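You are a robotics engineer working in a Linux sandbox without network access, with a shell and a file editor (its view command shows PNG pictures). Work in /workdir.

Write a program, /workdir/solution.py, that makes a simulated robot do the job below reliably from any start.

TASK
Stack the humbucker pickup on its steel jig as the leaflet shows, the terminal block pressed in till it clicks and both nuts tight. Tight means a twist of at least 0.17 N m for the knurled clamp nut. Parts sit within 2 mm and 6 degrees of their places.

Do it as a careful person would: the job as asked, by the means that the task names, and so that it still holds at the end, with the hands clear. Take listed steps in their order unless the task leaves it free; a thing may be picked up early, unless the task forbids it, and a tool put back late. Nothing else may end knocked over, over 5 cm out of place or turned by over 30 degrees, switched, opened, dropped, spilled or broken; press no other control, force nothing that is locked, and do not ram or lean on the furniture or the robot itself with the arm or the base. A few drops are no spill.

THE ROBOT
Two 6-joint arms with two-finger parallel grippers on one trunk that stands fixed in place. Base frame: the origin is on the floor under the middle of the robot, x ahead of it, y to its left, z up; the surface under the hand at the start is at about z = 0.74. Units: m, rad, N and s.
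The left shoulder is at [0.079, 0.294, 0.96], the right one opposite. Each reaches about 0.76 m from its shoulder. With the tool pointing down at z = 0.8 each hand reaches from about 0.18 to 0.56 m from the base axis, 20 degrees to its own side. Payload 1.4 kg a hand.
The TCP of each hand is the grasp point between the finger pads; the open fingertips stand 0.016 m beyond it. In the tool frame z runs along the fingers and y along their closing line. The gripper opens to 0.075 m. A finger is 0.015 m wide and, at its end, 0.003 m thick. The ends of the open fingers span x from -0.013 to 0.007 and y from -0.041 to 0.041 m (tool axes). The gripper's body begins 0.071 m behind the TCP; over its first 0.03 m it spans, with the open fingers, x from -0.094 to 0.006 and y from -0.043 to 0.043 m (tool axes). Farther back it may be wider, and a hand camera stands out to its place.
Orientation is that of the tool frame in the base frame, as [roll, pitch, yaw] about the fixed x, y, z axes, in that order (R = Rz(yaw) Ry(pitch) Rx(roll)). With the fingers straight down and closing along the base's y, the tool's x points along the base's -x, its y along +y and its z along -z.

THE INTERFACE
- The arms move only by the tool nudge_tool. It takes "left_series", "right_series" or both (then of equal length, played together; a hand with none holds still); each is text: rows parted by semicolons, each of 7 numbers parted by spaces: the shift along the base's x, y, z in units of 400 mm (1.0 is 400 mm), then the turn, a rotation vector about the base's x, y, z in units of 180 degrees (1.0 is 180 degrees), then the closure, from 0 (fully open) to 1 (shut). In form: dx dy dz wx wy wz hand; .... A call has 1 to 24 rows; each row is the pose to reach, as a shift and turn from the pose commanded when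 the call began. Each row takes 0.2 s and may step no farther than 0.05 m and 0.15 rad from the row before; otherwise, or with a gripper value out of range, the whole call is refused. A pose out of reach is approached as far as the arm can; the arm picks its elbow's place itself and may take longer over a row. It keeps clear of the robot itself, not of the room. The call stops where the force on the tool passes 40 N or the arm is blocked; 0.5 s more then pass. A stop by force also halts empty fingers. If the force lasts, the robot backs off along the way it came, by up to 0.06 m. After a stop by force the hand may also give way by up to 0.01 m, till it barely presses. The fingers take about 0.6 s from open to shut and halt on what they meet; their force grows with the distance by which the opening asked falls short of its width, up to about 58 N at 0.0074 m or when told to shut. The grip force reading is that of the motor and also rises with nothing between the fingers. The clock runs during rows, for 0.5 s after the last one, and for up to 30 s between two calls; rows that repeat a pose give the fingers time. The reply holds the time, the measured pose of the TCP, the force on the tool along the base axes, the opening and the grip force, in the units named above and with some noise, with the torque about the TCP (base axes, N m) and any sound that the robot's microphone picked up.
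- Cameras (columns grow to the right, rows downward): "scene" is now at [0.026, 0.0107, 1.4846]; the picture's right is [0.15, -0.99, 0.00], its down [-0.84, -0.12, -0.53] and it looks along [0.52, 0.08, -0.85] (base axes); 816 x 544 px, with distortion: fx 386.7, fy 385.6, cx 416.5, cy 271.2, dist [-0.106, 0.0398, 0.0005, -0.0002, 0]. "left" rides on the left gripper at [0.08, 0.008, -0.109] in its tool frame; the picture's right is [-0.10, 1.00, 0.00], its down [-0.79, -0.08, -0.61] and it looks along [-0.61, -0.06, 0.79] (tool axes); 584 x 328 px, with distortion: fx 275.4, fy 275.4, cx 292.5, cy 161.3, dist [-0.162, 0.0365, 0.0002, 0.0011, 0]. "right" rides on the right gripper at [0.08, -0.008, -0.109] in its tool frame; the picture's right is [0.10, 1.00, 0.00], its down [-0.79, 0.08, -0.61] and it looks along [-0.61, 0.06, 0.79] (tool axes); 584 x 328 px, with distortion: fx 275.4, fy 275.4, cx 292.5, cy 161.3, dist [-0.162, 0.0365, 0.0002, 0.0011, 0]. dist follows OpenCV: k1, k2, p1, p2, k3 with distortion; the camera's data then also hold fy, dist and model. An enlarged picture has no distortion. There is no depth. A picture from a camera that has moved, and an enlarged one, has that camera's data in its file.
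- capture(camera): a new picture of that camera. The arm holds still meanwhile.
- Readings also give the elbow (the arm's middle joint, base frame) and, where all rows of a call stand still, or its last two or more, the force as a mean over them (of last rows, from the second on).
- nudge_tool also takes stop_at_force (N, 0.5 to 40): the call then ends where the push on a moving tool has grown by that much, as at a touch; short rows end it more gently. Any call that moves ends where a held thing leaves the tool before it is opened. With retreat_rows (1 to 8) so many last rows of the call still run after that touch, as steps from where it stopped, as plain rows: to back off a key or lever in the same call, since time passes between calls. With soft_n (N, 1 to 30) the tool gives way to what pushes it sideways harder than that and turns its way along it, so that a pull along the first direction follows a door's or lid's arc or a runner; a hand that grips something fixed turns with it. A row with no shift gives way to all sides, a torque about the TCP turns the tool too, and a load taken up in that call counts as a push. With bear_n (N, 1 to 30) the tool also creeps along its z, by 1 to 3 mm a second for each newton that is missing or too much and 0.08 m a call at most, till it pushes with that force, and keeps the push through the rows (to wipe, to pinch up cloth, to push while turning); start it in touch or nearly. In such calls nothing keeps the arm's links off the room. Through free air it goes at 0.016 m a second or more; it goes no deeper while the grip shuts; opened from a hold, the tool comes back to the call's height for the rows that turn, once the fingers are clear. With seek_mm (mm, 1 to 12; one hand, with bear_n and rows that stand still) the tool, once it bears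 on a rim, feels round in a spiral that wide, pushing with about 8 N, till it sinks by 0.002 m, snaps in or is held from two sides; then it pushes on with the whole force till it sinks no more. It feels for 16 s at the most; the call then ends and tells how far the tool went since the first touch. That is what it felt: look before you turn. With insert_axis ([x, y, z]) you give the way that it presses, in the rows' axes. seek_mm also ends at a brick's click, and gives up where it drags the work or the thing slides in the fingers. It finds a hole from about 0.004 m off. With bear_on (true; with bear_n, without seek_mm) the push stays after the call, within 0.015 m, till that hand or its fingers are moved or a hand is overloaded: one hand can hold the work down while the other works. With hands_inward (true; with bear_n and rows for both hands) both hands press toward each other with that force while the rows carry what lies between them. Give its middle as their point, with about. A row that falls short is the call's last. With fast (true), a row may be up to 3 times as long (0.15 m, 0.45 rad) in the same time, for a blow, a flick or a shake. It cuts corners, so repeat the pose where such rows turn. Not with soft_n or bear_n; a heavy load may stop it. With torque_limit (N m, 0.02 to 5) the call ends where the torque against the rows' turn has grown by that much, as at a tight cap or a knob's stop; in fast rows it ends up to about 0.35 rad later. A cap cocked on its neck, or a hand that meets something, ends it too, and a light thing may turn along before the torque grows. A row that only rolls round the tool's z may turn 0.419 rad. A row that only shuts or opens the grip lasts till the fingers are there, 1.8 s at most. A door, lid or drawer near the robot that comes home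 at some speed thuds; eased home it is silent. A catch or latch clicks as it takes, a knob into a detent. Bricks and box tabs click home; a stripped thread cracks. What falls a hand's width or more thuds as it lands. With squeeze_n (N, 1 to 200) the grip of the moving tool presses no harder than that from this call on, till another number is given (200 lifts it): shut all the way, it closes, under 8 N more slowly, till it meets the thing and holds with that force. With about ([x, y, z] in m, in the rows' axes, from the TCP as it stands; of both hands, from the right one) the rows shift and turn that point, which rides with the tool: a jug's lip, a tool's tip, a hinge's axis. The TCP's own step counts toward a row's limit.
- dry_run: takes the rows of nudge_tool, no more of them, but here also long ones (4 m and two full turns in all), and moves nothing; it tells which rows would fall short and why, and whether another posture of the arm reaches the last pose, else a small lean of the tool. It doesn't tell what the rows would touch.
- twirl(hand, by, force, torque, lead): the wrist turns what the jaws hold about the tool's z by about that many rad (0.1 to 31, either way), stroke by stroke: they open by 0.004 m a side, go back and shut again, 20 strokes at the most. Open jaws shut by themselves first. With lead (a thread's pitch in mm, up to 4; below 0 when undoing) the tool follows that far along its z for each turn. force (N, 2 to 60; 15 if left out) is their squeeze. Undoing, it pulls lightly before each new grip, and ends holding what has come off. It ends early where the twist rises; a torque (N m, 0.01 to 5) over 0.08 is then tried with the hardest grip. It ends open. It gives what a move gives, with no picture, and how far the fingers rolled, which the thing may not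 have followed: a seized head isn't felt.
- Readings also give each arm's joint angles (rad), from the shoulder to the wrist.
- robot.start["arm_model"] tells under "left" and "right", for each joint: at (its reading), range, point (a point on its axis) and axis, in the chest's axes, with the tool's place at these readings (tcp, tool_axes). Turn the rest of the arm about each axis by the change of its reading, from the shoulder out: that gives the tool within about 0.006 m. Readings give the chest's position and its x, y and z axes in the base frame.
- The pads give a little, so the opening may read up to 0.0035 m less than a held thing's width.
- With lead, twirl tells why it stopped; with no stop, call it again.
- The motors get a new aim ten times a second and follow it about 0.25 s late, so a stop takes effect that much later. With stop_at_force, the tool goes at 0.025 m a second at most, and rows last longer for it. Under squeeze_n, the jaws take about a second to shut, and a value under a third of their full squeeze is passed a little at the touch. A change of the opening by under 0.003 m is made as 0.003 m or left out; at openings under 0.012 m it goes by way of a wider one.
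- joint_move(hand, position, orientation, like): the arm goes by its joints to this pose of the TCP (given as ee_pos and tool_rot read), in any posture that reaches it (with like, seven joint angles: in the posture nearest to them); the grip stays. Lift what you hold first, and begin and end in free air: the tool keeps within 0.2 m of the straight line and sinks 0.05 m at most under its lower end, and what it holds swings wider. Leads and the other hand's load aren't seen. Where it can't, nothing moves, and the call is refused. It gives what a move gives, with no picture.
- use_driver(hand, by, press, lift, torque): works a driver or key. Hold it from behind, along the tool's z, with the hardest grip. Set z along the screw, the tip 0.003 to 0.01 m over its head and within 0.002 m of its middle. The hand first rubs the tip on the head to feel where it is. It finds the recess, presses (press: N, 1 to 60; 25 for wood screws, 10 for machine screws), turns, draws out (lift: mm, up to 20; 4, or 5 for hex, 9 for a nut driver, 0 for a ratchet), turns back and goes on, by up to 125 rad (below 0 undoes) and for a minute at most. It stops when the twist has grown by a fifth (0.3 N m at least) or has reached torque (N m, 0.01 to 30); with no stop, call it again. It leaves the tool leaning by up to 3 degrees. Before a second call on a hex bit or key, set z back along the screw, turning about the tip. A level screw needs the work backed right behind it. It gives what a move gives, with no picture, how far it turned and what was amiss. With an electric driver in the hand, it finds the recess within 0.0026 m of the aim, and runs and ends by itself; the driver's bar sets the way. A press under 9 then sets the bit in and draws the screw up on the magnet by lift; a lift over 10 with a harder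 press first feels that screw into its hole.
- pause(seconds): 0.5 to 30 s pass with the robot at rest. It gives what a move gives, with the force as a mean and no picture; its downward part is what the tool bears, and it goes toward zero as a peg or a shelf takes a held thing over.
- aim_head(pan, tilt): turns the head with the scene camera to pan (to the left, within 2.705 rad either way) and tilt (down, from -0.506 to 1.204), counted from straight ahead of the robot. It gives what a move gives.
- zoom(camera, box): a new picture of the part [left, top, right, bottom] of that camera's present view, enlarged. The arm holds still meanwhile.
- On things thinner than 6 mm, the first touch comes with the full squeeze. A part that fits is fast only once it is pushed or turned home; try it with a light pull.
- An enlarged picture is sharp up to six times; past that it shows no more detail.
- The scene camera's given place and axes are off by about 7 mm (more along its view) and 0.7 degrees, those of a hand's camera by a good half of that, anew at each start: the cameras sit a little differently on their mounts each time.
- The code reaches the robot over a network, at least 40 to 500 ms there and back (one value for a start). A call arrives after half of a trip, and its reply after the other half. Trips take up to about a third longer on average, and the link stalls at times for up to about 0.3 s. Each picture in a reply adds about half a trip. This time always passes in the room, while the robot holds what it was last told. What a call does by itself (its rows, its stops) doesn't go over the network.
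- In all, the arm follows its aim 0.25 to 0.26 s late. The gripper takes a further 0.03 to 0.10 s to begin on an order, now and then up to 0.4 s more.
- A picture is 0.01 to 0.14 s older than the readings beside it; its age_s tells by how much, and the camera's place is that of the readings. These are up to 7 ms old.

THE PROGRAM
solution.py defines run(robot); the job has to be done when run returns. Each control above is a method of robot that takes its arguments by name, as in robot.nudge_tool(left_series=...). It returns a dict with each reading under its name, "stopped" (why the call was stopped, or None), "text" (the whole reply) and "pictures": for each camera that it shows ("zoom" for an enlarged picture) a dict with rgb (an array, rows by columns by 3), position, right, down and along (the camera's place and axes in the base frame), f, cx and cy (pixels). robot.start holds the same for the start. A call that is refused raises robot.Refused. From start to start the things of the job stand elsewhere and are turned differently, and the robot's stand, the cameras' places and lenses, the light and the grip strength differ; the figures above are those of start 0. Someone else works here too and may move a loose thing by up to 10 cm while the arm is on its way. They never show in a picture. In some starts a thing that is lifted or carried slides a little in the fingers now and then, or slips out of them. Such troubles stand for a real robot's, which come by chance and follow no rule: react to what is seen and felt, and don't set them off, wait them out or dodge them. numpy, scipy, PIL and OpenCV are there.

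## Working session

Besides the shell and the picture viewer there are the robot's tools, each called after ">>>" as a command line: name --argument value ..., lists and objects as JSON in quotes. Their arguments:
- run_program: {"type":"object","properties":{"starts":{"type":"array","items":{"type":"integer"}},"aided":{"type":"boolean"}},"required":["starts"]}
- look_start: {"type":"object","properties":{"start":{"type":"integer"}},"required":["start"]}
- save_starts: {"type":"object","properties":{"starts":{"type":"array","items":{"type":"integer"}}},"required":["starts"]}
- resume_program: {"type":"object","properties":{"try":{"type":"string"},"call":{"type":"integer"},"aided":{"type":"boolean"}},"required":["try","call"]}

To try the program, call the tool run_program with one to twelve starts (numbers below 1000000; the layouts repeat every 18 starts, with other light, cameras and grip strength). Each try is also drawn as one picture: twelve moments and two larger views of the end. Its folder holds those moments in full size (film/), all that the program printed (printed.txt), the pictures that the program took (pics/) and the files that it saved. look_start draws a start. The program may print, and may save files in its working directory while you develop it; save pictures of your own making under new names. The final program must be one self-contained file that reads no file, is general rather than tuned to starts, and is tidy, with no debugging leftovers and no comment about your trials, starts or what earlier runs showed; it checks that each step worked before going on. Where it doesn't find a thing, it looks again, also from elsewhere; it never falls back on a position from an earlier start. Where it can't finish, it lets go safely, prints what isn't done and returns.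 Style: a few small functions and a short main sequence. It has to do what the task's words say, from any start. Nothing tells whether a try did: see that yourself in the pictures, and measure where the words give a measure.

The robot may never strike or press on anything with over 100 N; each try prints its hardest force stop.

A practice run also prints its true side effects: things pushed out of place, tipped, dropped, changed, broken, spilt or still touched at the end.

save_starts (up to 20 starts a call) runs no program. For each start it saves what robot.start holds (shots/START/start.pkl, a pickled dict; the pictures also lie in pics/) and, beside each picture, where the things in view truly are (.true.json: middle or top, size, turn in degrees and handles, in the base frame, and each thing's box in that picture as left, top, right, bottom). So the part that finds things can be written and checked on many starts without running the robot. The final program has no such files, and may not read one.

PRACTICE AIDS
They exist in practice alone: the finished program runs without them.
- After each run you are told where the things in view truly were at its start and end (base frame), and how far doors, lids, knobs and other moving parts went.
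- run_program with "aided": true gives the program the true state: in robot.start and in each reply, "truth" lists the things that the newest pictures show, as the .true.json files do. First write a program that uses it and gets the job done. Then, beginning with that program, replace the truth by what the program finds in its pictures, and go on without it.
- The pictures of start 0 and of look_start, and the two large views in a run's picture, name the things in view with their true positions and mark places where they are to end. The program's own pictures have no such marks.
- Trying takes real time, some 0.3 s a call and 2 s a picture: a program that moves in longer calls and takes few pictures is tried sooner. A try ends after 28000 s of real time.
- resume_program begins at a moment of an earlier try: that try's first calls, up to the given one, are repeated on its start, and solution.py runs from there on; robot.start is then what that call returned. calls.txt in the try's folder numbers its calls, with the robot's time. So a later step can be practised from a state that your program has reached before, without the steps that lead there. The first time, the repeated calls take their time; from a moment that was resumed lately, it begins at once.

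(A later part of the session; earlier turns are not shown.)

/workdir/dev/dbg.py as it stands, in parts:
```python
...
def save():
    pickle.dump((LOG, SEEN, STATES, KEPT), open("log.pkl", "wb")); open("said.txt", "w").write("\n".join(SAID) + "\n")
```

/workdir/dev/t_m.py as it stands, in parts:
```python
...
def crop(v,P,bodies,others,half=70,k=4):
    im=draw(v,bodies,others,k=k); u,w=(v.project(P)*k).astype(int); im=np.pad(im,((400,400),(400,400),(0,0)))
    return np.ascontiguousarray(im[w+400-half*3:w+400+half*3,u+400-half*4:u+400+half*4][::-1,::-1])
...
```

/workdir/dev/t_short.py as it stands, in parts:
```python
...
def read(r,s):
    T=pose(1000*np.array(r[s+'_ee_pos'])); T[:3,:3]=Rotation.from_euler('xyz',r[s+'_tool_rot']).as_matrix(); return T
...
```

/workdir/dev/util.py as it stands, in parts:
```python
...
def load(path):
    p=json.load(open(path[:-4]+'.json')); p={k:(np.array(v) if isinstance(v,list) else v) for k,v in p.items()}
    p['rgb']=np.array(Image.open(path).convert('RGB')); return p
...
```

>>> run_program --starts '[155,147,148,149,150,151,157,158,159,162]'

```text
start 155: the program ran to its end; ended at 2395 s after 884 calls; force stops 1, the hardest at 40 N; side effects: none; picture: runs/033_start155/film.png
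truly, at the start (base frame, m): potting jig middle [0.475, 0.15, 0.776], turned -90.0 degrees; pickup base plate middle [0.425, 0.37, 0.768], turned -90.0 degrees; pickup coil middle [0.575, 0.424, 0.759], turned -96.0 degrees; pole piece middle [0.498, -0.117, 0.762], turned 87.0 degrees; pole piece middle [0.502, 0.29, 0.762], turned -37.0 degrees; pole piece middle [0.41, -0.175, 0.751], turned 81.0 degrees; pole piece middle [0.543, -0.157, 0.762], turned 27.0 degrees; pickup coil middle [0.648, 0.455, 0.759], turned 56.0 degrees; pole piece middle [0.4, 0.119, 0.762], turned -41.0 degrees; pole piece middle [0.383, 0.088, 0.745], turned -93.0 degrees; pole piece middle [0.403, 0.051, 0.762], turned 63.0 degrees; pole piece middle [0.449, -0.157, 0.762], turned -71.0 degrees; pickup cover middle [0.555, -0.06, 0.761], turned -93.0 degrees; clamp sleeve middle [0.617, 0.16, 0.761], turned -135.0 degrees; clamp sleeve middle [0.64, 0.052, 0.761], turned -76.0 degrees; knurled clamp nut middle [0.557, 0.108, 0.757], turned 139.0 degrees
truly, at the end (base frame, m): potting jig middle [0.474, 0.15, 0.776], turned -90.0 degrees; pickup base plate middle [0.464, 0.15, 0.773], turned -90.0 degrees; pickup coil middle [0.46, 0.15, 0.776], turned 90.0 degrees; pole piece middle [0.46, 0.141, 0.779], turned 89.0 degrees; pole piece middle [0.46, 0.179, 0.779], turned -48.0 degrees; pole piece middle [0.46, 0.16, 0.779], turned 64.0 degrees; pole piece middle [0.46, 0.122, 0.779], turned 51.0 degrees; pickup coil middle [0.486, 0.15, 0.776], turned 90.0 degrees; pole piece middle [0.486, 0.16, 0.779], turned -39.0 degrees; pole piece middle [0.486, 0.122, 0.779], turned -51.0 degrees; pole piece middle [0.486, 0.141, 0.779], turned 64.0 degrees; pole piece middle [0.486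, 0.179, 0.779], turned -63.0 degrees; pickup cover middle [0.474, 0.149, 0.778], turned -90.0 degrees; clamp sleeve middle [0.474, 0.218, 0.781], turned -44.0 degrees; clamp sleeve middle [0.474, 0.085, 0.781], turned -15.0 degrees; knurled clamp nut middle [0.474, 0.216, 0.797], turned 71.0 degrees
Done: the pickup is stacked, the terminal block has clicked and both nuts are tight.

start 147: the program ran to its end; ended at 2557 s after 1014 calls; force stops 0; side effects: none; picture: runs/033_start147/film.png
truly, at the start (base frame, m): potting jig middle [0.475, 0.05, 0.776], turned -90.0 degrees; pickup base plate middle [0.426, 0.27, 0.768], turned -90.0 degrees; pickup coil middle [0.622, 0.304, 0.759], turned -74.0 degrees; pole piece middle [0.381, -0.097, 0.745], turned 90.0 degrees; pole piece middle [0.382, -0.134, 0.745], turned 90.0 degrees; pole piece middle [0.382, -0.21, 0.745], turned -91.0 degrees; pole piece middle [0.502, -0.172, 0.762], turned -13.0 degrees; pickup coil middle [0.529, 0.271, 0.759], turned 91.0 degrees; pole piece middle [0.388, -0.034, 0.751], turned -46.0 degrees; pole piece middle [0.467, -0.145, 0.763], turned 39.0 degrees; pole piece middle [0.569, -0.263, 0.762], turned -109.0 degrees; pole piece middle [0.463, -0.077, 0.762], turned -72.0 degrees; pickup cover middle [0.555, -0.16, 0.761], turned -93.0 degrees; clamp sleeve middle [0.626, -0.01, 0.761], turned -32.0 degrees; clamp sleeve middle [0.635, 0.158, 0.761], turned -119.0 degrees; knurled clamp nut middle [0.555, 0.01, 0.757], turned 34.0 degrees
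truly, at the end (base frame, m): potting jig middle [0.475, 0.05, 0.776], turned -91.0 degrees; pickup base plate middle [0.465, 0.051, 0.773], turned -91.0 degrees; pickup coil middle [0.461, 0.051, 0.776], turned -91.0 degrees; pole piece middle [0.46, 0.022, 0.78], turned -78.0 degrees; pole piece middle [0.461, 0.06, 0.78], turned -1.0 degrees; pole piece middle [0.462, 0.041, 0.78], turned 128.0 degrees; pole piece middle [0.462, 0.079, 0.78], turned 179.0 degrees; pickup coil middle [0.487, 0.05, 0.776], turned 89.0 degrees; pole piece middle [0.487, 0.078, 0.78], turned -27.0 degrees; pole piece middle [0.487, 0.021, 0.78], turned 102.0 degrees; pole piece middle [0.487, 0.059, 0.78], turned -78.0 degrees; pole piece middle [0.487, 0.04, 0.78], turned -78.0 degrees; pickup cover middle [0.474, 0.049, 0.778], turned -91.0 degrees; clamp sleeve middle [0.474, -0.015, 0.781], turned 5.0 degrees; clamp sleeve middle [0.475, 0.117, 0.781], turned 170.0 degrees; knurled clamp nut middle [0.475, 0.116, 0.797], turned -72.0 degrees
Done: the pickup is stacked, the terminal block has clicked and both nuts are tight.

start 148: the program ran to its end; ended at 2088 s after 852 calls; force stops 0; side effects: none; picture: runs/033_start148/film.png
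truly, at the start (base frame, m): potting jig middle [0.515, 0.068, 0.776], turned 90.0 degrees; pickup base plate middle [0.476, 0.27, 0.768], turned -90.0 degrees; pickup coil middle [0.652, 0.339, 0.759], turned 171.0 degrees; pole piece middle [0.538, 0.178, 0.762], turned 90.0 degrees; pole piece middle [0.447, 0.059, 0.762], turned 12.0 degrees; pole piece middle [0.679, -0.207, 0.762], turned 35.0 degrees; pole piece middle [0.44, -0.237, 0.751], turned 86.0 degrees; pickup coil middle [0.575, 0.29, 0.759], turned -93.0 degrees; pole piece middle [0.436, -0.086, 0.751], turned 137.0 degrees; pole piece middle [0.433, -0.217, 0.745], turned -86.0 degrees; pole piece middle [0.54, -0.166, 0.762], turned 38.0 degrees; pole piece middle [0.519, -0.267, 0.762], turned 95.0 degrees; pickup cover middle [0.605, -0.16, 0.761], turned -93.0 degrees; clamp sleeve middle [0.68, 0.06, 0.761], turned -171.0 degrees; clamp sleeve middle [0.666, -0.028, 0.761], turned 9.0 degrees; knurled clamp nut middle [0.684, 0.014, 0.757], turned 176.0 degrees
truly, at the end (base frame, m): potting jig middle [0.515, 0.068, 0.776], turned 90.0 degrees; pickup base plate middle [0.505, 0.068, 0.773], turned -90.0 degrees; pickup coil middle [0.502, 0.068, 0.776], turned 90.0 degrees; pole piece middle [0.503, 0.077, 0.779], turned 51.0 degrees; pole piece middle [0.502, 0.096, 0.779], turned -118.0 degrees; pole piece middle [0.503, 0.039, 0.779], turned 64.0 degrees; pole piece middle [0.503, 0.058, 0.779], turned 116.0 degrees; pickup coil middle [0.528, 0.068, 0.776], turned 90.0 degrees; pole piece middle [0.527, 0.096, 0.779], turned 125.0 degrees; pole piece middle [0.528, 0.039, 0.779], turned 17.0 degrees; pole piece middle [0.528, 0.058, 0.779], turned 63.0 degrees; pole piece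 middle [0.528, 0.077, 0.779], turned 103.0 degrees; pickup cover middle [0.515, 0.067, 0.778], turned -90.0 degrees; clamp sleeve middle [0.515, 0.003, 0.781], turned 123.0 degrees; clamp sleeve middle [0.515, 0.135, 0.781], turned 59.0 degrees; knurled clamp nut middle [0.515, 0.002, 0.797], turned 138.0 degrees
Done: the pickup is stacked, the terminal block has clicked and both nuts are tight.

start 149: the program ran to its end; ended at 2041 s after 909 calls; force stops 0; side effects: none; picture: runs/033_start149/film.png
truly, at the start (base frame, m): potting jig middle [0.475, 0.15, 0.776], turned -90.0 degrees; pickup base plate middle [0.426, 0.37, 0.768], turned -90.0 degrees; pickup coil middle [0.657, 0.418, 0.757], turned -166.0 degrees; pole piece middle [0.492, -0.148, 0.762], turned 107.0 degrees; pole piece middle [0.45, 0.032, 0.762], turned -93.0 degrees; pole piece middle [0.558, -0.182, 0.745], turned 180.0 degrees; pole piece middle [0.39, 0.078, 0.751], turned -126.0 degrees; pickup coil middle [0.525, 0.39, 0.759], turned -93.0 degrees; pole piece middle [0.632, -0.113, 0.762], turned 43.0 degrees; pole piece middle [0.39, -0.051, 0.751], turned -18.0 degrees; pole piece middle [0.557, -0.143, 0.762], turned 110.0 degrees; pole piece middle [0.533, -0.14, 0.762], turned -175.0 degrees; pickup cover middle [0.569, -0.049, 0.761], turned -172.0 degrees; clamp sleeve middle [0.63, 0.06, 0.761], turned -21.0 degrees; clamp sleeve middle [0.574, 0.292, 0.761], turned -63.0 degrees; knurled clamp nut middle [0.535, 0.28, 0.757], turned -21.0 degrees
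truly, at the end (base frame, m): potting jig middle [0.475, 0.15, 0.776], turned -91.0 degrees; pickup base plate middle [0.465, 0.151, 0.773], turned -91.0 degrees; pickup coil middle [0.461, 0.151, 0.776], turned 89.0 degrees; pole piece middle [0.461, 0.141, 0.779], turned 89.0 degrees; pole piece middle [0.462, 0.16, 0.779], turned -80.0 degrees; pole piece middle [0.46, 0.122, 0.779], turned -105.0 degrees; pole piece middle [0.462, 0.179, 0.779], turned -143.0 degrees; pickup coil middle [0.488, 0.151, 0.776], turned 89.0 degrees; pole piece middle [0.487, 0.141, 0.779], turned 74.0 degrees; pole piece middle [0.487, 0.122, 0.78], turned -5.0 degrees; pole piece middle [0.487, 0.16, 0.779], turned 151.0 degrees; pole piece middle [0.488, 0.179, 0.779], turned 177.0 degrees; pickup cover middle [0.475, 0.149, 0.778], turned 89.0 degrees; clamp sleeve middle [0.474, 0.085, 0.781], turned -88.0 degrees; clamp sleeve middle [0.476, 0.217, 0.781], turned 14.0 degrees; knurled clamp nut middle [0.476, 0.216, 0.797], turned -137.0 degrees
Done: the pickup is stacked, the terminal block has clicked and both nuts are tight.

start 150: the program ran to its end; ended at 1924 s after 828 calls; force stops 0; side effects: none; picture: runs/033_start150/film.png
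truly, at the start (base frame, m): potting jig middle [0.475, 0.05, 0.776], turned -90.0 degrees; pickup base plate middle [0.425, 0.27, 0.768], turned -90.0 degrees; pickup coil middle [0.617, 0.306, 0.759], turned 23.0 degrees; pole piece middle [0.371, -0.155, 0.745], turned -88.0 degrees; pole piece middle [0.4, 0.062, 0.762], turned 94.0 degrees; pole piece middle [0.408, -0.031, 0.762], turned -174.0 degrees; pole piece middle [0.613, -0.227, 0.762], turned -118.0 degrees; pickup coil middle [0.527, 0.303, 0.759], turned -90.0 degrees; pole piece middle [0.513, 0.159, 0.762], turned 175.0 degrees; pole piece middle [0.387, -0.129, 0.751], turned -170.0 degrees; pole piece middle [0.609, -0.194, 0.762], turned -89.0 degrees; pole piece middle [0.381, 0.1, 0.745], turned -91.0 degrees; pickup cover middle [0.555, -0.16, 0.761], turned -93.0 degrees; clamp sleeve middle [0.529, 0.204, 0.761], turned 124.0 degrees; clamp sleeve middle [0.634, 0.003, 0.761], turned 27.0 degrees; knurled clamp nut middle [0.578, -0.05, 0.757], turned 56.0 degrees
truly, at the end (base frame, m): potting jig middle [0.475, 0.05, 0.776], turned -90.0 degrees; pickup base plate middle [0.465, 0.051, 0.773], turned -90.0 degrees; pickup coil middle [0.462, 0.051, 0.776], turned -90.0 degrees; pole piece middle [0.461, 0.022, 0.779], turned -36.0 degrees; pole piece middle [0.461, 0.079, 0.779], turned 112.0 degrees; pole piece middle [0.461, 0.06, 0.779], turned -154.0 degrees; pole piece middle [0.461, 0.041, 0.779], turned -87.0 degrees; pickup coil middle [0.488, 0.051, 0.776], turned 91.0 degrees; pole piece middle [0.488, 0.079, 0.779], turned 168.0 degrees; pole piece middle [0.487, 0.041, 0.779], turned -64.0 degrees; pole piece middle [0.488, 0.022, 0.779], turned 162.0 degrees;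 pickup cover middle [0.475, 0.049, 0.778], turned -90.0 degrees; clamp sleeve middle [0.475, 0.116, 0.781], turned 103.0 degrees; clamp sleeve middle [0.475, -0.015, 0.781], turned -14.0 degrees; knurled clamp nut middle [0.475, 0.116, 0.797], turned 13.0 degrees; knurled clamp nut middle [0.474, -0.016, 0.797], turned 45.0 degrees
Done: the pickup is stacked, the terminal block has clicked and both nuts are tight.

start 151: the program ran to its end; ended at 2028 s after 836 calls; force stops 0; side effects: none; picture: runs/033_start151/film.png
truly, at the start (base frame, m): potting jig middle [0.475, 0.05, 0.776], turned -90.0 degrees; pickup base plate middle [0.426, 0.27, 0.768], turned -90.0 degrees; pickup coil middle [0.668, 0.358, 0.752], turned -90.0 degrees; pole piece middle [0.383, -0.149, 0.745], turned 93.0 degrees; pole piece middle [0.503, 0.166, 0.762], turned 86.0 degrees; pole piece middle [0.372, 0.025, 0.745], turned 90.0 degrees; pole piece middle [0.492, -0.137, 0.762], turned 134.0 degrees; pickup coil middle [0.491, 0.384, 0.754], turned 174.0 degrees; pole piece middle [0.381, 0.154, 0.745], turned 90.0 degrees; pole piece middle [0.62, -0.214, 0.762], turned -136.0 degrees; pole piece middle [0.493, -0.278, 0.751], turned 165.0 degrees; pole piece middle [0.404, 0.051, 0.762], turned -106.0 degrees; pickup cover middle [0.585, -0.113, 0.761], turned -77.0 degrees; clamp sleeve middle [0.624, 0.082, 0.761], turned -138.0 degrees; clamp sleeve middle [0.589, 0.089, 0.761], turned 148.0 degrees; knurled clamp nut middle [0.59, 0.01, 0.757], turned -90.0 degrees
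truly, at the end (base frame, m): potting jig middle [0.474, 0.05, 0.776], turned -90.0 degrees; pickup base plate middle [0.465, 0.051, 0.773], turned -90.0 degrees; pickup coil middle [0.461, 0.051, 0.776], turned 91.0 degrees; pole piece middle [0.462, 0.041, 0.779], turned -50.0 degrees; pole piece middle [0.461, 0.079, 0.779], turned 77.0 degrees; pole piece middle [0.461, 0.022, 0.779], turned -155.0 degrees; pole piece middle [0.461, 0.06, 0.779], turned 154.0 degrees; pickup coil middle [0.487, 0.051, 0.776], turned 91.0 degrees; pole piece middle [0.488, 0.022, 0.78], turned -180.0 degrees; pole piece middle [0.487, 0.06, 0.779], turned -103.0 degrees; pole piece middle [0.487, 0.079, 0.779], turned 129.0 degrees; pole piece middle [0.488, 0.041, 0.779], turned -103.0 degrees; pickup cover middle [0.474, 0.049, 0.778], turned 90.0 degrees; clamp sleeve middle [0.474, -0.015, 0.781], turned 146.0 degrees; clamp sleeve middle [0.475, 0.117, 0.781], turned -113.0 degrees; knurled clamp nut middle [0.474, -0.016, 0.797], turned -128.0 degrees
Done: the pickup is stacked, the terminal block has clicked and both nuts are tight.

start 157: the program ran to its end; ended at 2309 s after 987 calls; force stops 0; side effects: none; picture: runs/033_start157/film.png
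truly, at the start (base frame, m): potting jig middle [0.498, 0.168, 0.776], turned 80.0 degrees; pickup base plate middle [0.426, 0.37, 0.768], turned -90.0 degrees; pickup coil middle [0.614, 0.441, 0.759], turned -66.0 degrees; pole piece middle [0.41, 0.061, 0.762], turned 163.0 degrees; pole piece middle [0.389, 0.086, 0.751], turned -42.0 degrees; pole piece middle [0.482, 0.035, 0.762], turned 96.0 degrees; pole piece middle [0.409, 0.16, 0.762], turned 84.0 degrees; pickup coil middle [0.495, 0.424, 0.759], turned -96.0 degrees; pole piece middle [0.389, 0.115, 0.751], turned 177.0 degrees; pole piece middle [0.407, 0.199, 0.762], turned -30.0 degrees; pole piece middle [0.381, 0.004, 0.745], turned 90.0 degrees; pole piece middle [0.471, -0.184, 0.745], turned -180.0 degrees; pickup cover middle [0.555, -0.06, 0.761], turned -93.0 degrees; clamp sleeve middle [0.622, 0.147, 0.761], turned 47.0 degrees; clamp sleeve middle [0.53, 0.044, 0.761], turned 102.0 degrees; knurled clamp nut middle [0.619, 0.075, 0.757], turned -56.0 degrees
truly, at the end (base frame, m): potting jig middle [0.496, 0.168, 0.776], turned 81.0 degrees; pickup base plate middle [0.487, 0.17, 0.773], turned -99.0 degrees; pickup coil middle [0.483, 0.17, 0.776], turned -99.0 degrees; pole piece middle [0.484, 0.179, 0.779], turned -175.0 degrees; pole piece middle [0.481, 0.16, 0.779], turned -63.0 degrees; pole piece middle [0.478, 0.142, 0.779], turned -112.0 degrees; pole piece middle [0.487, 0.199, 0.779], turned -65.0 degrees; pickup coil middle [0.509, 0.167, 0.776], turned 81.0 degrees; pole piece middle [0.51, 0.176, 0.779], turned -22.0 degrees; pole piece middle [0.513, 0.195, 0.779], turned 170.0 degrees; pole piece middle [0.504, 0.138, 0.779], turned -21.0 degrees; pole piece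 middle [0.507, 0.157, 0.779], turned 5.0 degrees; pickup cover middle [0.496, 0.167, 0.778], turned -99.0 degrees; clamp sleeve middle [0.486, 0.104, 0.781], turned -23.0 degrees; clamp sleeve middle [0.508, 0.235, 0.781], turned -158.0 degrees; knurled clamp nut middle [0.486, 0.103, 0.797], turned 85.0 degrees
Done: the pickup is stacked, the terminal block has clicked and both nuts are tight.

start 158: the program ran to its end; ended at 2075 s after 834 calls; force stops 0; side effects: none; picture: runs/033_start158/film.png
truly, at the start (base frame, m): potting jig middle [0.475, 0.15, 0.776], turned -90.0 degrees; pickup base plate middle [0.426, 0.37, 0.768], turned -90.0 degrees; pickup coil middle [0.642, 0.397, 0.759], turned 12.0 degrees; pole piece middle [0.388, 0.01, 0.751], turned 117.0 degrees; pole piece middle [0.517, -0.185, 0.745], turned -1.0 degrees; pole piece middle [0.383, -0.079, 0.745], turned 76.0 degrees; pole piece middle [0.421, -0.157, 0.762], turned -79.0 degrees; pickup coil middle [0.57, 0.46, 0.759], turned 178.0 degrees; pole piece middle [0.387, 0.18, 0.751], turned -14.0 degrees; pole piece middle [0.397, 0.109, 0.762], turned 172.0 degrees; pole piece middle [0.487, -0.169, 0.762], turned -129.0 degrees; pole piece middle [0.51, 0.04, 0.762], turned -151.0 degrees; pickup cover middle [0.599, -0.056, 0.761], turned 93.0 degrees; clamp sleeve middle [0.624, 0.182, 0.761], turned -144.0 degrees; clamp sleeve middle [0.629, 0.093, 0.761], turned -98.0 degrees; knurled clamp nut middle [0.631, 0.278, 0.757], turned -126.0 degrees
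truly, at the end (base frame, m): potting jig middle [0.475, 0.15, 0.776], turned -90.0 degrees; pickup base plate middle [0.465, 0.151, 0.773], turned -90.0 degrees; pickup coil middle [0.461, 0.151, 0.776], turned -90.0 degrees; pole piece middle [0.461, 0.179, 0.779], turned -13.0 degrees; pole piece middle [0.46, 0.141, 0.779], turned 51.0 degrees; pole piece middle [0.46, 0.122, 0.779], turned 26.0 degrees; pole piece middle [0.461, 0.16, 0.779], turned -90.0 degrees; pickup coil middle [0.487, 0.151, 0.776], turned 90.0 degrees; pole piece middle [0.486, 0.16, 0.779], turned -46.0 degrees; pole piece middle [0.487, 0.179, 0.779], turned 10.0 degrees; pole piece middle [0.487, 0.122, 0.779], turned -154.0 degrees; pole piece middle [0.487, 0.141, 0.779], turned 0.0 degrees; pickup cover middle [0.474, 0.149, 0.778], turned -90.0 degrees; clamp sleeve middle [0.475, 0.217, 0.781], turned -46.0 degrees; clamp sleeve middle [0.474, 0.085, 0.781], turned -123.0 degrees; knurled clamp nut middle [0.474, 0.084, 0.797], turned 169.0 degrees
Done: the pickup is stacked, the terminal block has clicked and both nuts are tight.

start 159: the program ran to its end; ended at 2003 s after 814 calls; force stops 0; side effects: none; picture: runs/033_start159/film.png
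truly, at the start (base frame, m): potting jig middle [0.475, 0.1, 0.776], turned -90.0 degrees; pickup base plate middle [0.426, 0.32, 0.768], turned -90.0 degrees; pickup coil middle [0.668, 0.382, 0.752], turned 92.0 degrees; pole piece middle [0.401, 0.045, 0.762], turned 41.0 degrees; pole piece middle [0.621, -0.127, 0.762], turned -92.0 degrees; pole piece middle [0.382, -0.106, 0.745], turned 91.0 degrees; pole piece middle [0.504, -0.155, 0.762], turned 17.0 degrees; pickup coil middle [0.504, 0.278, 0.759], turned -85.0 degrees; pole piece middle [0.371, -0.129, 0.745], turned 91.0 degrees; pole piece middle [0.501, -0.063, 0.762], turned -112.0 degrees; pole piece middle [0.489, -0.183, 0.762], turned 9.0 degrees; pole piece middle [0.498, -0.227, 0.751], turned 142.0 degrees; pickup cover middle [0.555, -0.11, 0.761], turned -93.0 degrees; clamp sleeve middle [0.592, 0.077, 0.761], turned 1.0 degrees; clamp sleeve middle [0.558, 0.1, 0.761], turned 155.0 degrees; knurled clamp nut middle [0.634, 0.112, 0.757], turned 10.0 degrees
truly, at the end (base frame, m): potting jig middle [0.474, 0.1, 0.776], turned -90.0 degrees; pickup base plate middle [0.465, 0.101, 0.773], turned -90.0 degrees; pickup coil middle [0.462, 0.101, 0.776], turned -90.0 degrees; pole piece middle [0.461, 0.129, 0.779], turned 51.0 degrees; pole piece middle [0.461, 0.091, 0.779], turned -70.0 degrees; pole piece middle [0.461, 0.072, 0.779], turned 23.0 degrees; pole piece middle [0.461, 0.11, 0.779], turned 37.0 degrees; pickup coil middle [0.488, 0.101, 0.776], turned 90.0 degrees; pole piece middle [0.488, 0.072, 0.779], turned 116.0 degrees; pole piece middle [0.488, 0.091, 0.779], turned 74.0 degrees; pole piece middle [0.487, 0.11, 0.779], turned 117.0 degrees; pickup cover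 middle [0.474, 0.099, 0.778], turned -90.0 degrees; clamp sleeve middle [0.474, 0.035, 0.781], turned -61.0 degrees; clamp sleeve middle [0.475, 0.167, 0.781], turned 82.0 degrees; knurled clamp nut middle [0.474, 0.034, 0.797], turned -48.0 degrees; knurled clamp nut middle [0.475, 0.166, 0.797], turned 13.0 degrees
Done: the pickup is stacked, the terminal block has clicked and both nuts are tight.

start 162: the program ran to its end; ended at 1949 s after 803 calls; force stops 0; side effects: none; picture: runs/033_start162/film.png
truly, at the start (base frame, m): potting jig middle [0.475, 0.05, 0.776], turned -90.0 degrees; pickup base plate middle [0.426, 0.27, 0.768], turned -90.0 degrees; pickup coil middle [0.604, 0.295, 0.759], turned -3.0 degrees; pole piece middle [0.495, 0.189, 0.762], turned 76.0 degrees; pole piece middle [0.405, 0.042, 0.762], turned -178.0 degrees; pole piece middle [0.497, -0.184, 0.762], turned -171.0 degrees; pole piece middle [0.514, -0.275, 0.751], turned 46.0 degrees; pickup coil middle [0.525, 0.29, 0.759], turned -93.0 degrees; pole piece middle [0.405, -0.011, 0.762], turned 153.0 degrees; pole piece middle [0.407, -0.068, 0.762], turned -48.0 degrees; pole piece middle [0.383, -0.16, 0.745], turned 91.0 degrees; pole piece middle [0.501, -0.075, 0.762], turned 122.0 degrees; pickup cover middle [0.555, -0.16, 0.761], turned -93.0 degrees; clamp sleeve middle [0.64, 0.158, 0.761], turned -34.0 degrees; clamp sleeve middle [0.59, 0.086, 0.761], turned -22.0 degrees; knurled clamp nut middle [0.552, 0.207, 0.757], turned 102.0 degrees
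truly, at the end (base frame, m): potting jig middle [0.474, 0.05, 0.776], turned -90.0 degrees; pickup base plate middle [0.464, 0.05, 0.773], turned -90.0 degrees; pickup coil middle [0.46, 0.051, 0.776], turned -90.0 degrees; pole piece middle [0.46, 0.06, 0.779], turned 67.0 degrees; pole piece middle [0.46, 0.079, 0.779], turned 43.0 degrees; pole piece middle [0.46, 0.041, 0.779], turned 180.0 degrees; pole piece middle [0.461, 0.022, 0.779], turned -17.0 degrees; pickup coil middle [0.486, 0.05, 0.776], turned 90.0 degrees; pole piece middle [0.486, 0.021, 0.779], turned 114.0 degrees; pole piece middle [0.487, 0.079, 0.779], turned -20.0 degrees; pole piece middle [0.486, 0.041, 0.779], turned 82.0 degrees; pole piece middle [0.486, 0.06, 0.779], turned 128.0 degrees; pickup cover middle [0.474, 0.049, 0.778], turned -90.0 degrees; clamp sleeve middle [0.474, -0.015, 0.781], turned -85.0 degrees; clamp sleeve middle [0.475, 0.117, 0.781], turned 76.0 degrees; knurled clamp nut middle [0.475, 0.116, 0.797], turned 2.0 degrees
Done: the pickup is stacked, the terminal block has clicked and both nuts are tight.
```

```bash
cd /workdir; cmp solution.py dev/old11/solution_033.py && echo same; ls runs/033_start155 runs/033_start155/film; head -5 runs/033_start155/calls.txt | cut -c1-250; grep -n -i -E "stop|heard|snap|thud|torque" runs/033_start155/calls.txt | cut -c1-200 | head -12; head -c 600 runs/033_start155/printed.txt
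```

```text
same
runs/033_start155:
calls.txt
film
film.png
pics
printed.txt
solution.py

runs/033_start155/film:
00_0s.png
01_85s.png
02_151s.png
03_219s.png
04_352s.png
05_550s.png
06_859s.png
07_1124s.png
08_1384s.png
09_1623s.png
10_2002s.png
11_2395s.png
1 1.4 s aim_head
2 1.8 s capture
3 6.7 s nudge_tool
4 10.0 s nudge_tool
5 14.0 s nudge_tool
Done: the pickup is stacked, the terminal block has clicked and both nuts are tight.
```

```bash
cd /workdir; cmp solution.py dev/old11/solution_033.py && echo same; ls runs | grep 033; ls runs/033_start155 runs/033_start155/film; for d in runs/033_start*; do echo == $d; tail -n 3 $d/printed.txt; done
```

```text
same
033_start147
033_start148
033_start149
033_start150
033_start151
033_start155
033_start157
033_start158
033_start159
033_start162
runs/033_start155:
calls.txt
film
film.png
pics
printed.txt
solution.py

runs/033_start155/film:
00_0s.png
01_85s.png
02_151s.png
03_219s.png
04_352s.png
05_550s.png
06_859s.png
07_1124s.png
08_1384s.png
09_1623s.png
10_2002s.png
11_2395s.png
== runs/033_start147
Done: the pickup is stacked, the terminal block has clicked and both nuts are tight.
== runs/033_start148
Done: the pickup is stacked, the terminal block has clicked and both nuts are tight.
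== runs/033_start149
Done: the pickup is stacked, the terminal block has clicked and both nuts are tight.
== runs/033_start150
Done: the pickup is stacked, the terminal block has clicked and both nuts are tight.
== runs/033_start151
Done: the pickup is stacked, the terminal block has clicked and both nuts are tight.
== runs/033_start155
Done: the pickup is stacked, the terminal block has clicked and both nuts are tight.
== runs/033_start157
Done: the pickup is stacked, the terminal block has clicked and both nuts are tight.
== runs/033_start158
Done: the pickup is stacked, the terminal block has clicked and both nuts are tight.
== runs/033_start159
Done: the pickup is stacked, the terminal block has clicked and both nuts are tight.
== runs/033_start162
Done: the pickup is stacked, the terminal block has clicked and both nuts are tight.
```

View /workdir/runs/033_start155/film.png

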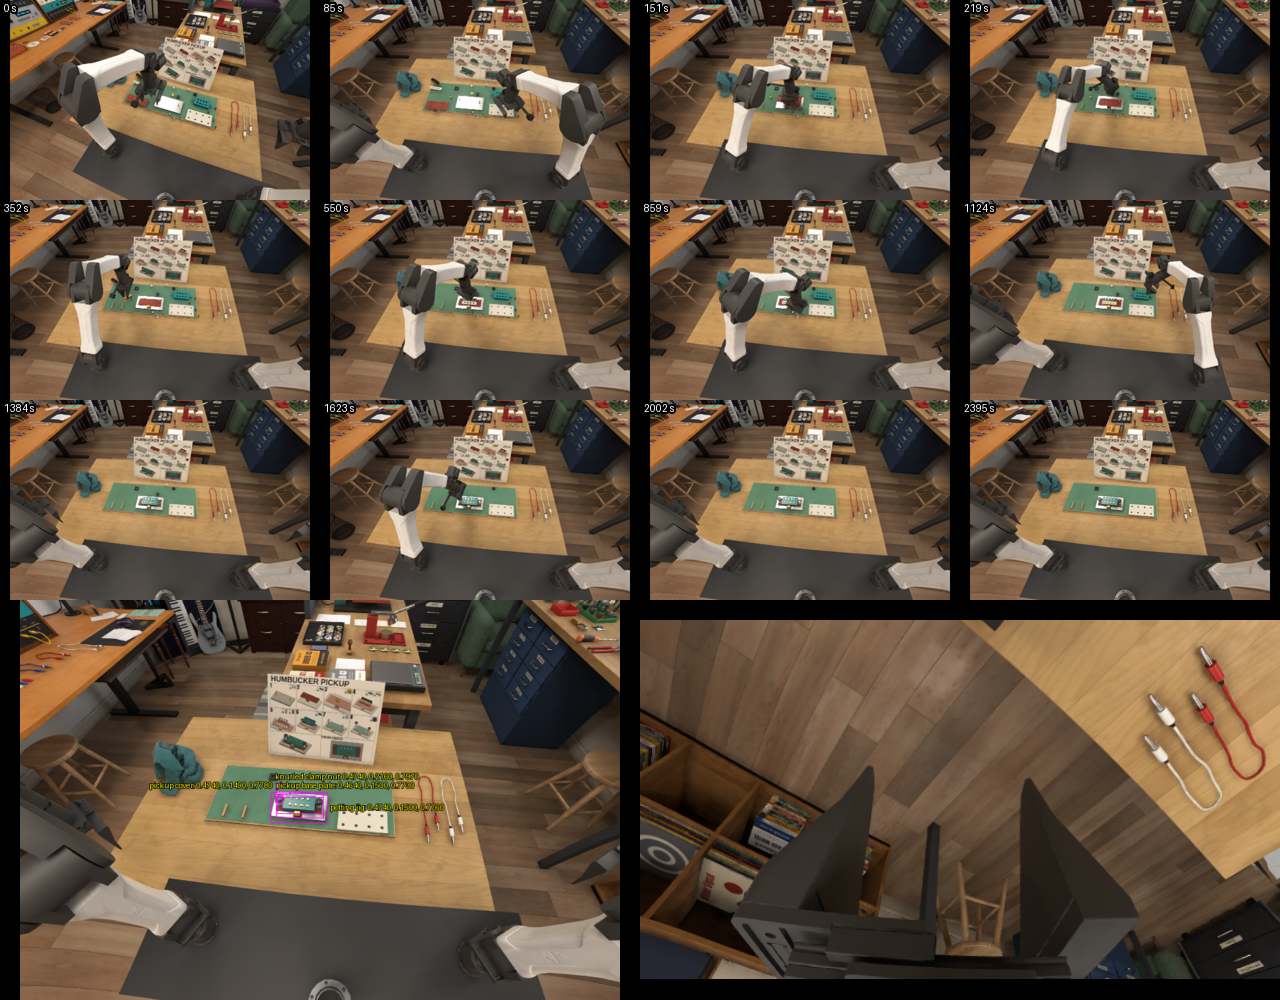

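```bash
cd /workdir; python -c "
from PIL import Image
import glob
for f in sorted(glob.glob('runs/033_start*/film.png')): print(f, Image.open(f).size)
print(Image.open(glob.glob('runs/033_start155/film/11_*')[0]).size)
"; ls runs/033_start155/pics | tail -n 8; ls runs/033_start155/pics | wc -l
```

```text
runs/033_start147/film.png (1280, 1000)
runs/033_start148/film.png (1280, 1000)
runs/033_start149/film.png (1280, 1000)
runs/033_start150/film.png (1280, 1000)
runs/033_start151/film.png (1280, 1000)
runs/033_start155/film.png (1280, 1000)
runs/033_start157/film.png (1280, 1000)
runs/033_start158/film.png (1280, 1000)
runs/033_start159/film.png (1280, 1000)
runs/033_start162/film.png (1280, 1000)
(640, 400)
910_zoom.json
910_zoom.png
917_zoom.json
917_zoom.png
924_zoom.json
924_zoom.png
932_zoom.json
932_zoom.png
468
```

```bash
cd /workdir; python - <<'E'
from PIL import Image, ImageDraw
import glob,os
ds=sorted(glob.glob('runs/033_start*'))
W,H=640,400
M=Image.new('RGB',(W*3,H*4))
for i,d in enumerate(ds):
    fs=sorted(glob.glob(d+'/pics/*.png'),key=lambda f:int(os.path.basename(f).split('_')[0]))
    print(d,[os.path.basename(f) for f in fs[-5:]], open(d+'/calls.txt').read().strip().split('\n')[-1])
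    im=Image.open(fs[-1]).convert('RGB'); im.thumbnail((W,H))
    ImageDraw.Draw(im).text((4,4),d[-3:]+' '+os.path.basename(fs[-1]),fill=(255,255,0))
    M.paste(im,((i%3)*W,(i//3)*H))
M.save('/tmp/end033.png')
E
```

```text
runs/033_start147 ['1033_zoom.png', '1040_zoom.png', '1047_zoom.png', '1054_zoom.png', '1061_zoom.png'] 1014 2556.5 s nudge_tool
runs/033_start148 ['881_zoom.png', '887_zoom.png', '889_zoom.png', '895_zoom.png', '897_zoom.png'] 852 2088.0 s nudge_tool
runs/033_start149 ['922_zoom.png', '929_zoom.png', '936_zoom.png', '943_zoom.png', '950_zoom.png'] 909 2040.6 s nudge_tool
runs/033_start150 ['842_zoom.png', '850_zoom.png', '857_zoom.png', '864_zoom.png', '871_zoom.png'] 828 1923.8 s nudge_tool
runs/033_start151 ['852_zoom.png', '859_zoom.png', '866_zoom.png', '873_zoom.png', '881_zoom.png'] 836 2028.0 s nudge_tool
runs/033_start155 ['903_zoom.png', '910_zoom.png', '917_zoom.png', '924_zoom.png', '932_zoom.png'] 884 2394.7 s nudge_tool
runs/033_start157 ['997_zoom.png', '1004_zoom.png', '1012_zoom.png', '1019_zoom.png', '1034_zoom.png'] 987 2309.0 s nudge_tool
runs/033_start158 ['851_zoom.png', '858_zoom.png', '865_zoom.png', '872_zoom.png', '880_zoom.png'] 834 2075.2 s nudge_tool
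runs/033_start159 ['842_zoom.png', '844_zoom.png', '846_zoom.png', '853_zoom.png', '860_zoom.png'] 814 2002.5 s nudge_tool
runs/033_start162 ['822_zoom.png', '829_zoom.png', '836_zoom.png', '844_zoom.png', '846_zoom.png'] 803 1948.8 s nudge_tool
```

View /tmp/end033.png

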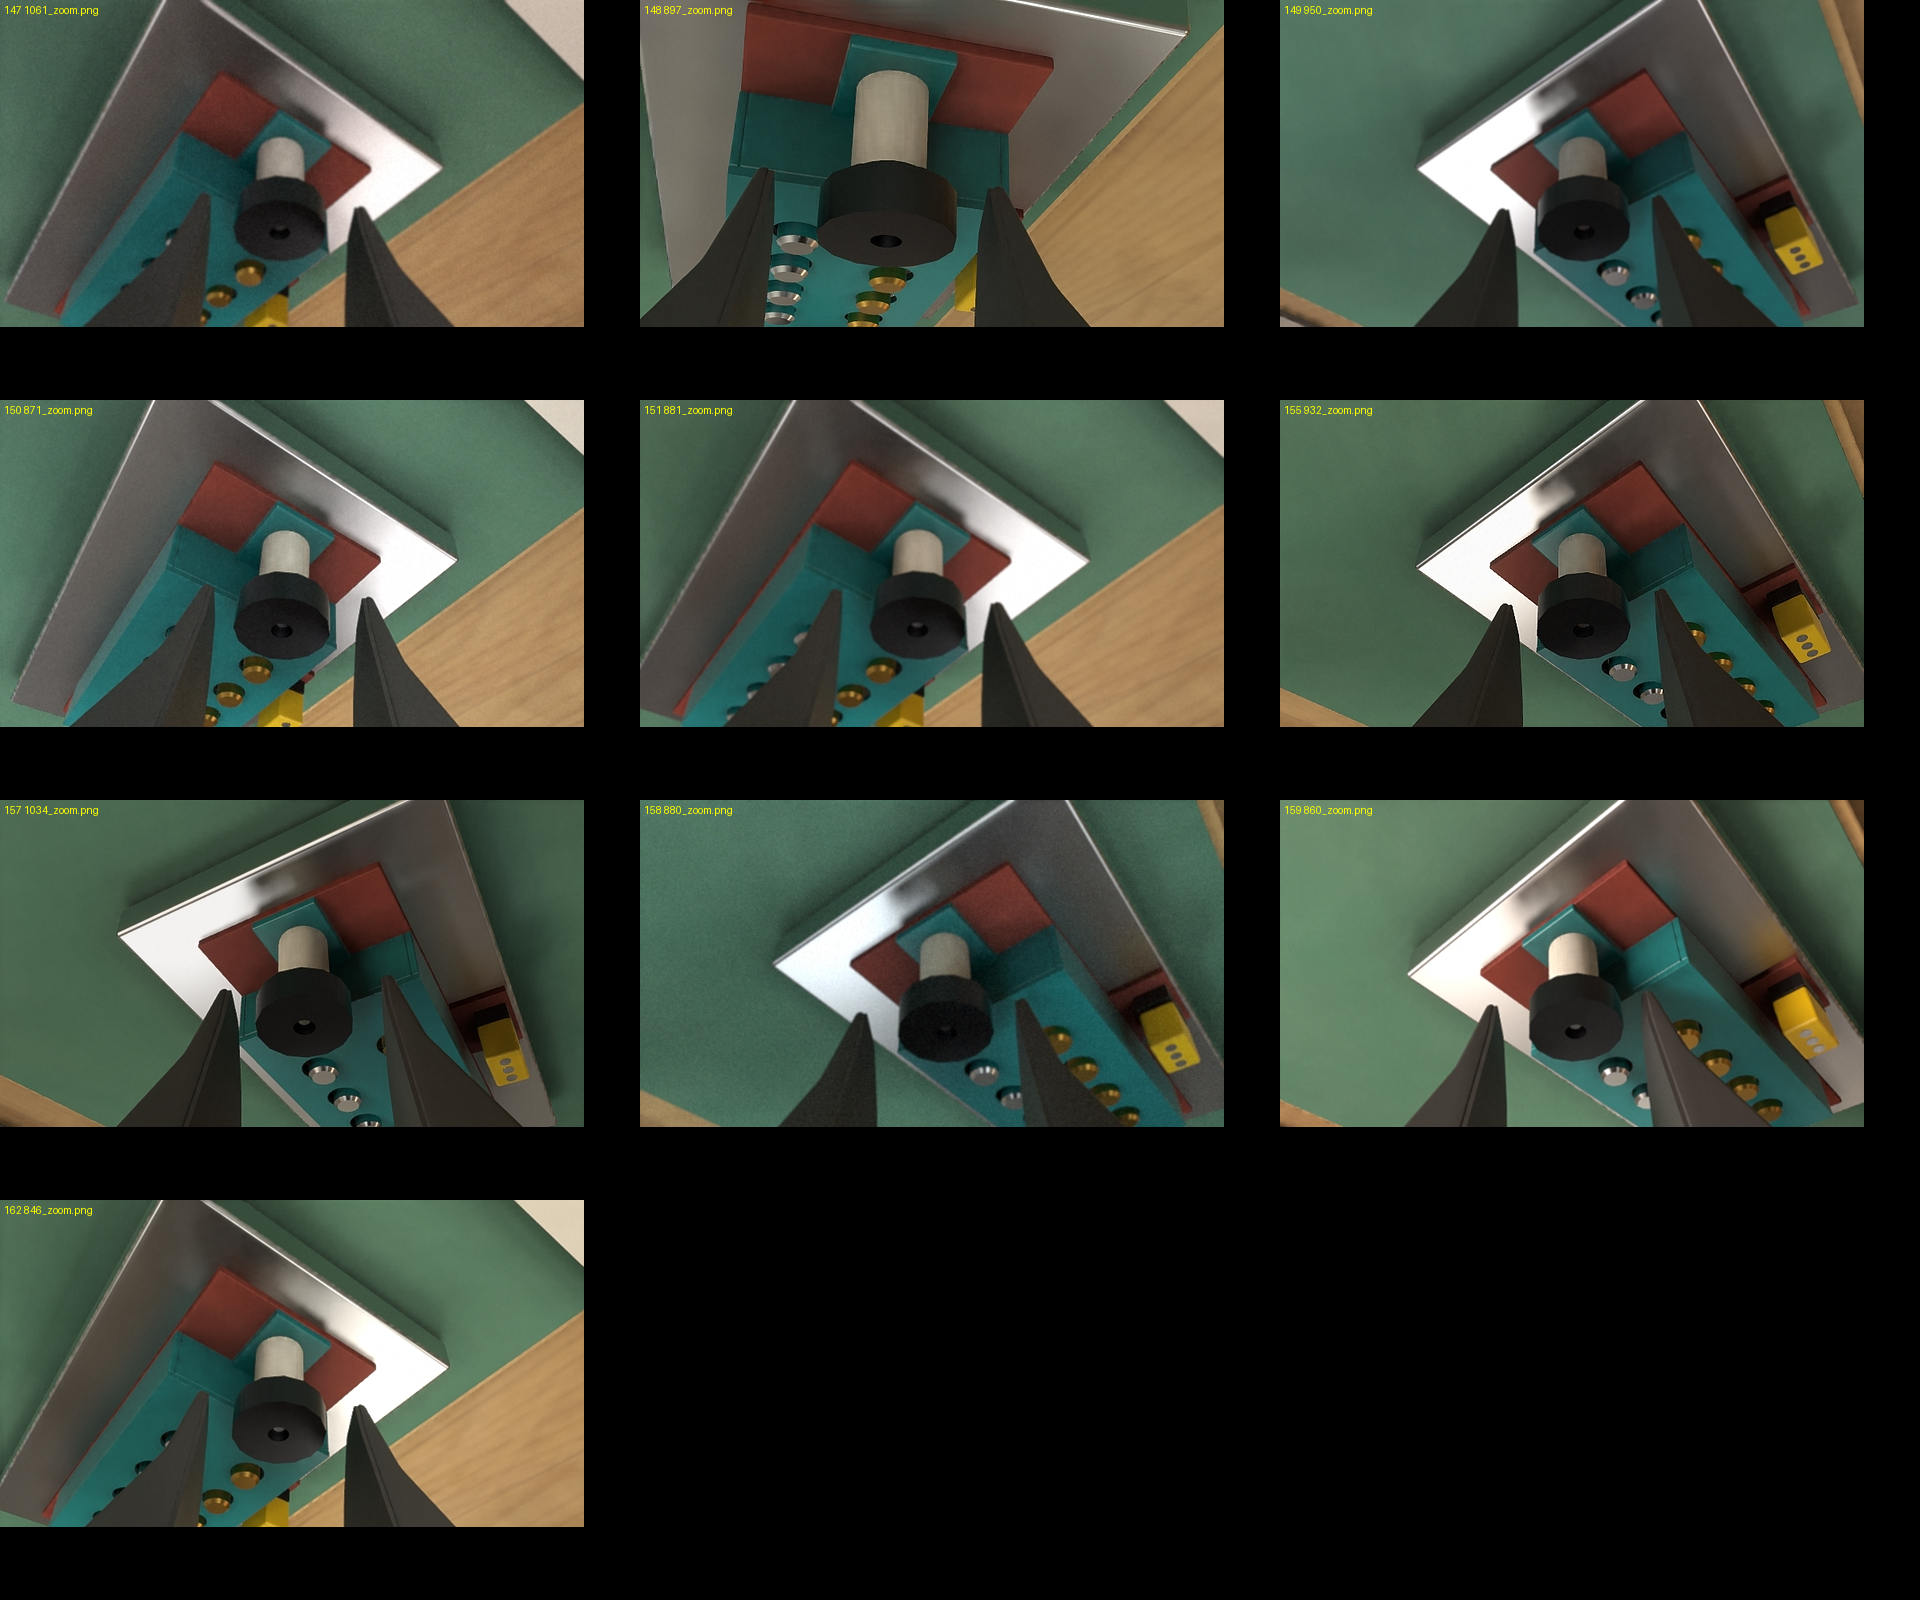

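```bash
cd /workdir; python - <<'E'
from PIL import Image, ImageDraw
import glob,os
ds=sorted(glob.glob('runs/033_start*'))
W,H=640,400
M=Image.new('RGB',(W*3,H*4))
for i,d in enumerate(ds):
    im=Image.open(glob.glob(d+'/film/11_*')[0]).convert('RGB').crop((160,110,480,310)).resize((W,H),Image.LANCZOS)
    ImageDraw.Draw(im).text((4,4),d[-3:],fill=(255,255,0))
    M.paste(im,((i%3)*W,(i//3)*H))
M.save('/tmp/end033b.png')
E
sed -n 1,40p solution.py; ls shots | head -30; python - <<'E'
import json,glob
f=sorted(glob.glob('/workdir/shots/*/pics/*scene*.true.json')+glob.glob('/workdir/shots/*/*scene*.true.json'))[0]
d=json.load(open(f)); print(f)
t=d if isinstance(d,list) else d.get('things',d)
for x in t: print({k:x[k] for k in x if k in('name','size','what')} if isinstance(x,dict) else x)
E
```

```text
"""Stacks the humbucker pickup on its jig. Lengths are in mm, angles in rad, poses are 4 x 4 matrices."""
import re
from collections import Counter

import cv2
import numpy as np
from scipy.spatial import ConvexHull
from scipy.spatial.transform import Rotation

DEG = np.pi / 180
X, Y, Z = np.eye(3)


class Trouble(Exception):
    """A step went wrong."""


# ---------------------------------------------------------------- geometry

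def pose(at=(0, 0, 0), turn=(0, 0, 0)):
    """The pose at a point, turned by a rotation vector."""
    T = np.eye(4)
    T[:3, :3] = cv2.Rodrigues(np.array(turn, float))[0]
    T[:3, 3] = at
    return T


def frame(at, x, y, z):
    T = np.eye(4)
    T[:3] = np.column_stack([x, y, z, at])
    return T


def inv(T):
    return np.linalg.inv(T)


def apply(T, points):
    return np.asarray(points, float) @ T[:3, :3].T + T[:3, 3]

0
1
10
11
12
13
14
15
16
17
2
3
4
5
6
7
8
9
/workdir/shots/0/pics/000_scene.true.json
{'name': 'potting jig', 'size': [0.18, 0.1, 0.05]}
{'name': 'pickup base plate', 'size': [0.154, 0.077, 0.016]}
{'name': 'pickup coil', 'size': [0.096, 0.024, 0.016]}
{'name': 'pole piece', 'size': [0.01, 0.009, 0.023]}
{'name': 'pole piece', 'size': [0.01, 0.009, 0.023]}
{'name': 'pole piece', 'size': [0.01, 0.009, 0.023]}
{'name': 'pole piece', 'size': [0.01, 0.009, 0.023]}
{'name': 'pickup coil', 'size': [0.096, 0.024, 0.016]}
{'name': 'pole piece', 'size': [0.01, 0.009, 0.023]}
{'name': 'pole piece', 'size': [0.01, 0.009, 0.023]}
{'name': 'pole piece', 'size': [0.01, 0.009, 0.023]}
{'name': 'pole piece', 'size': [0.01, 0.009, 0.023]}
{'name': 'pickup cover', 'size': [0.152, 0.058, 0.02]}
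{'name': 'clamp sleeve', 'size': [0.014, 0.014, 0.02]}
{'name': 'clamp sleeve', 'size': [0.014, 0.014, 0.02]}
{'name': 'knurled clamp nut', 'size': [0.025, 0.025, 0.012]}
```

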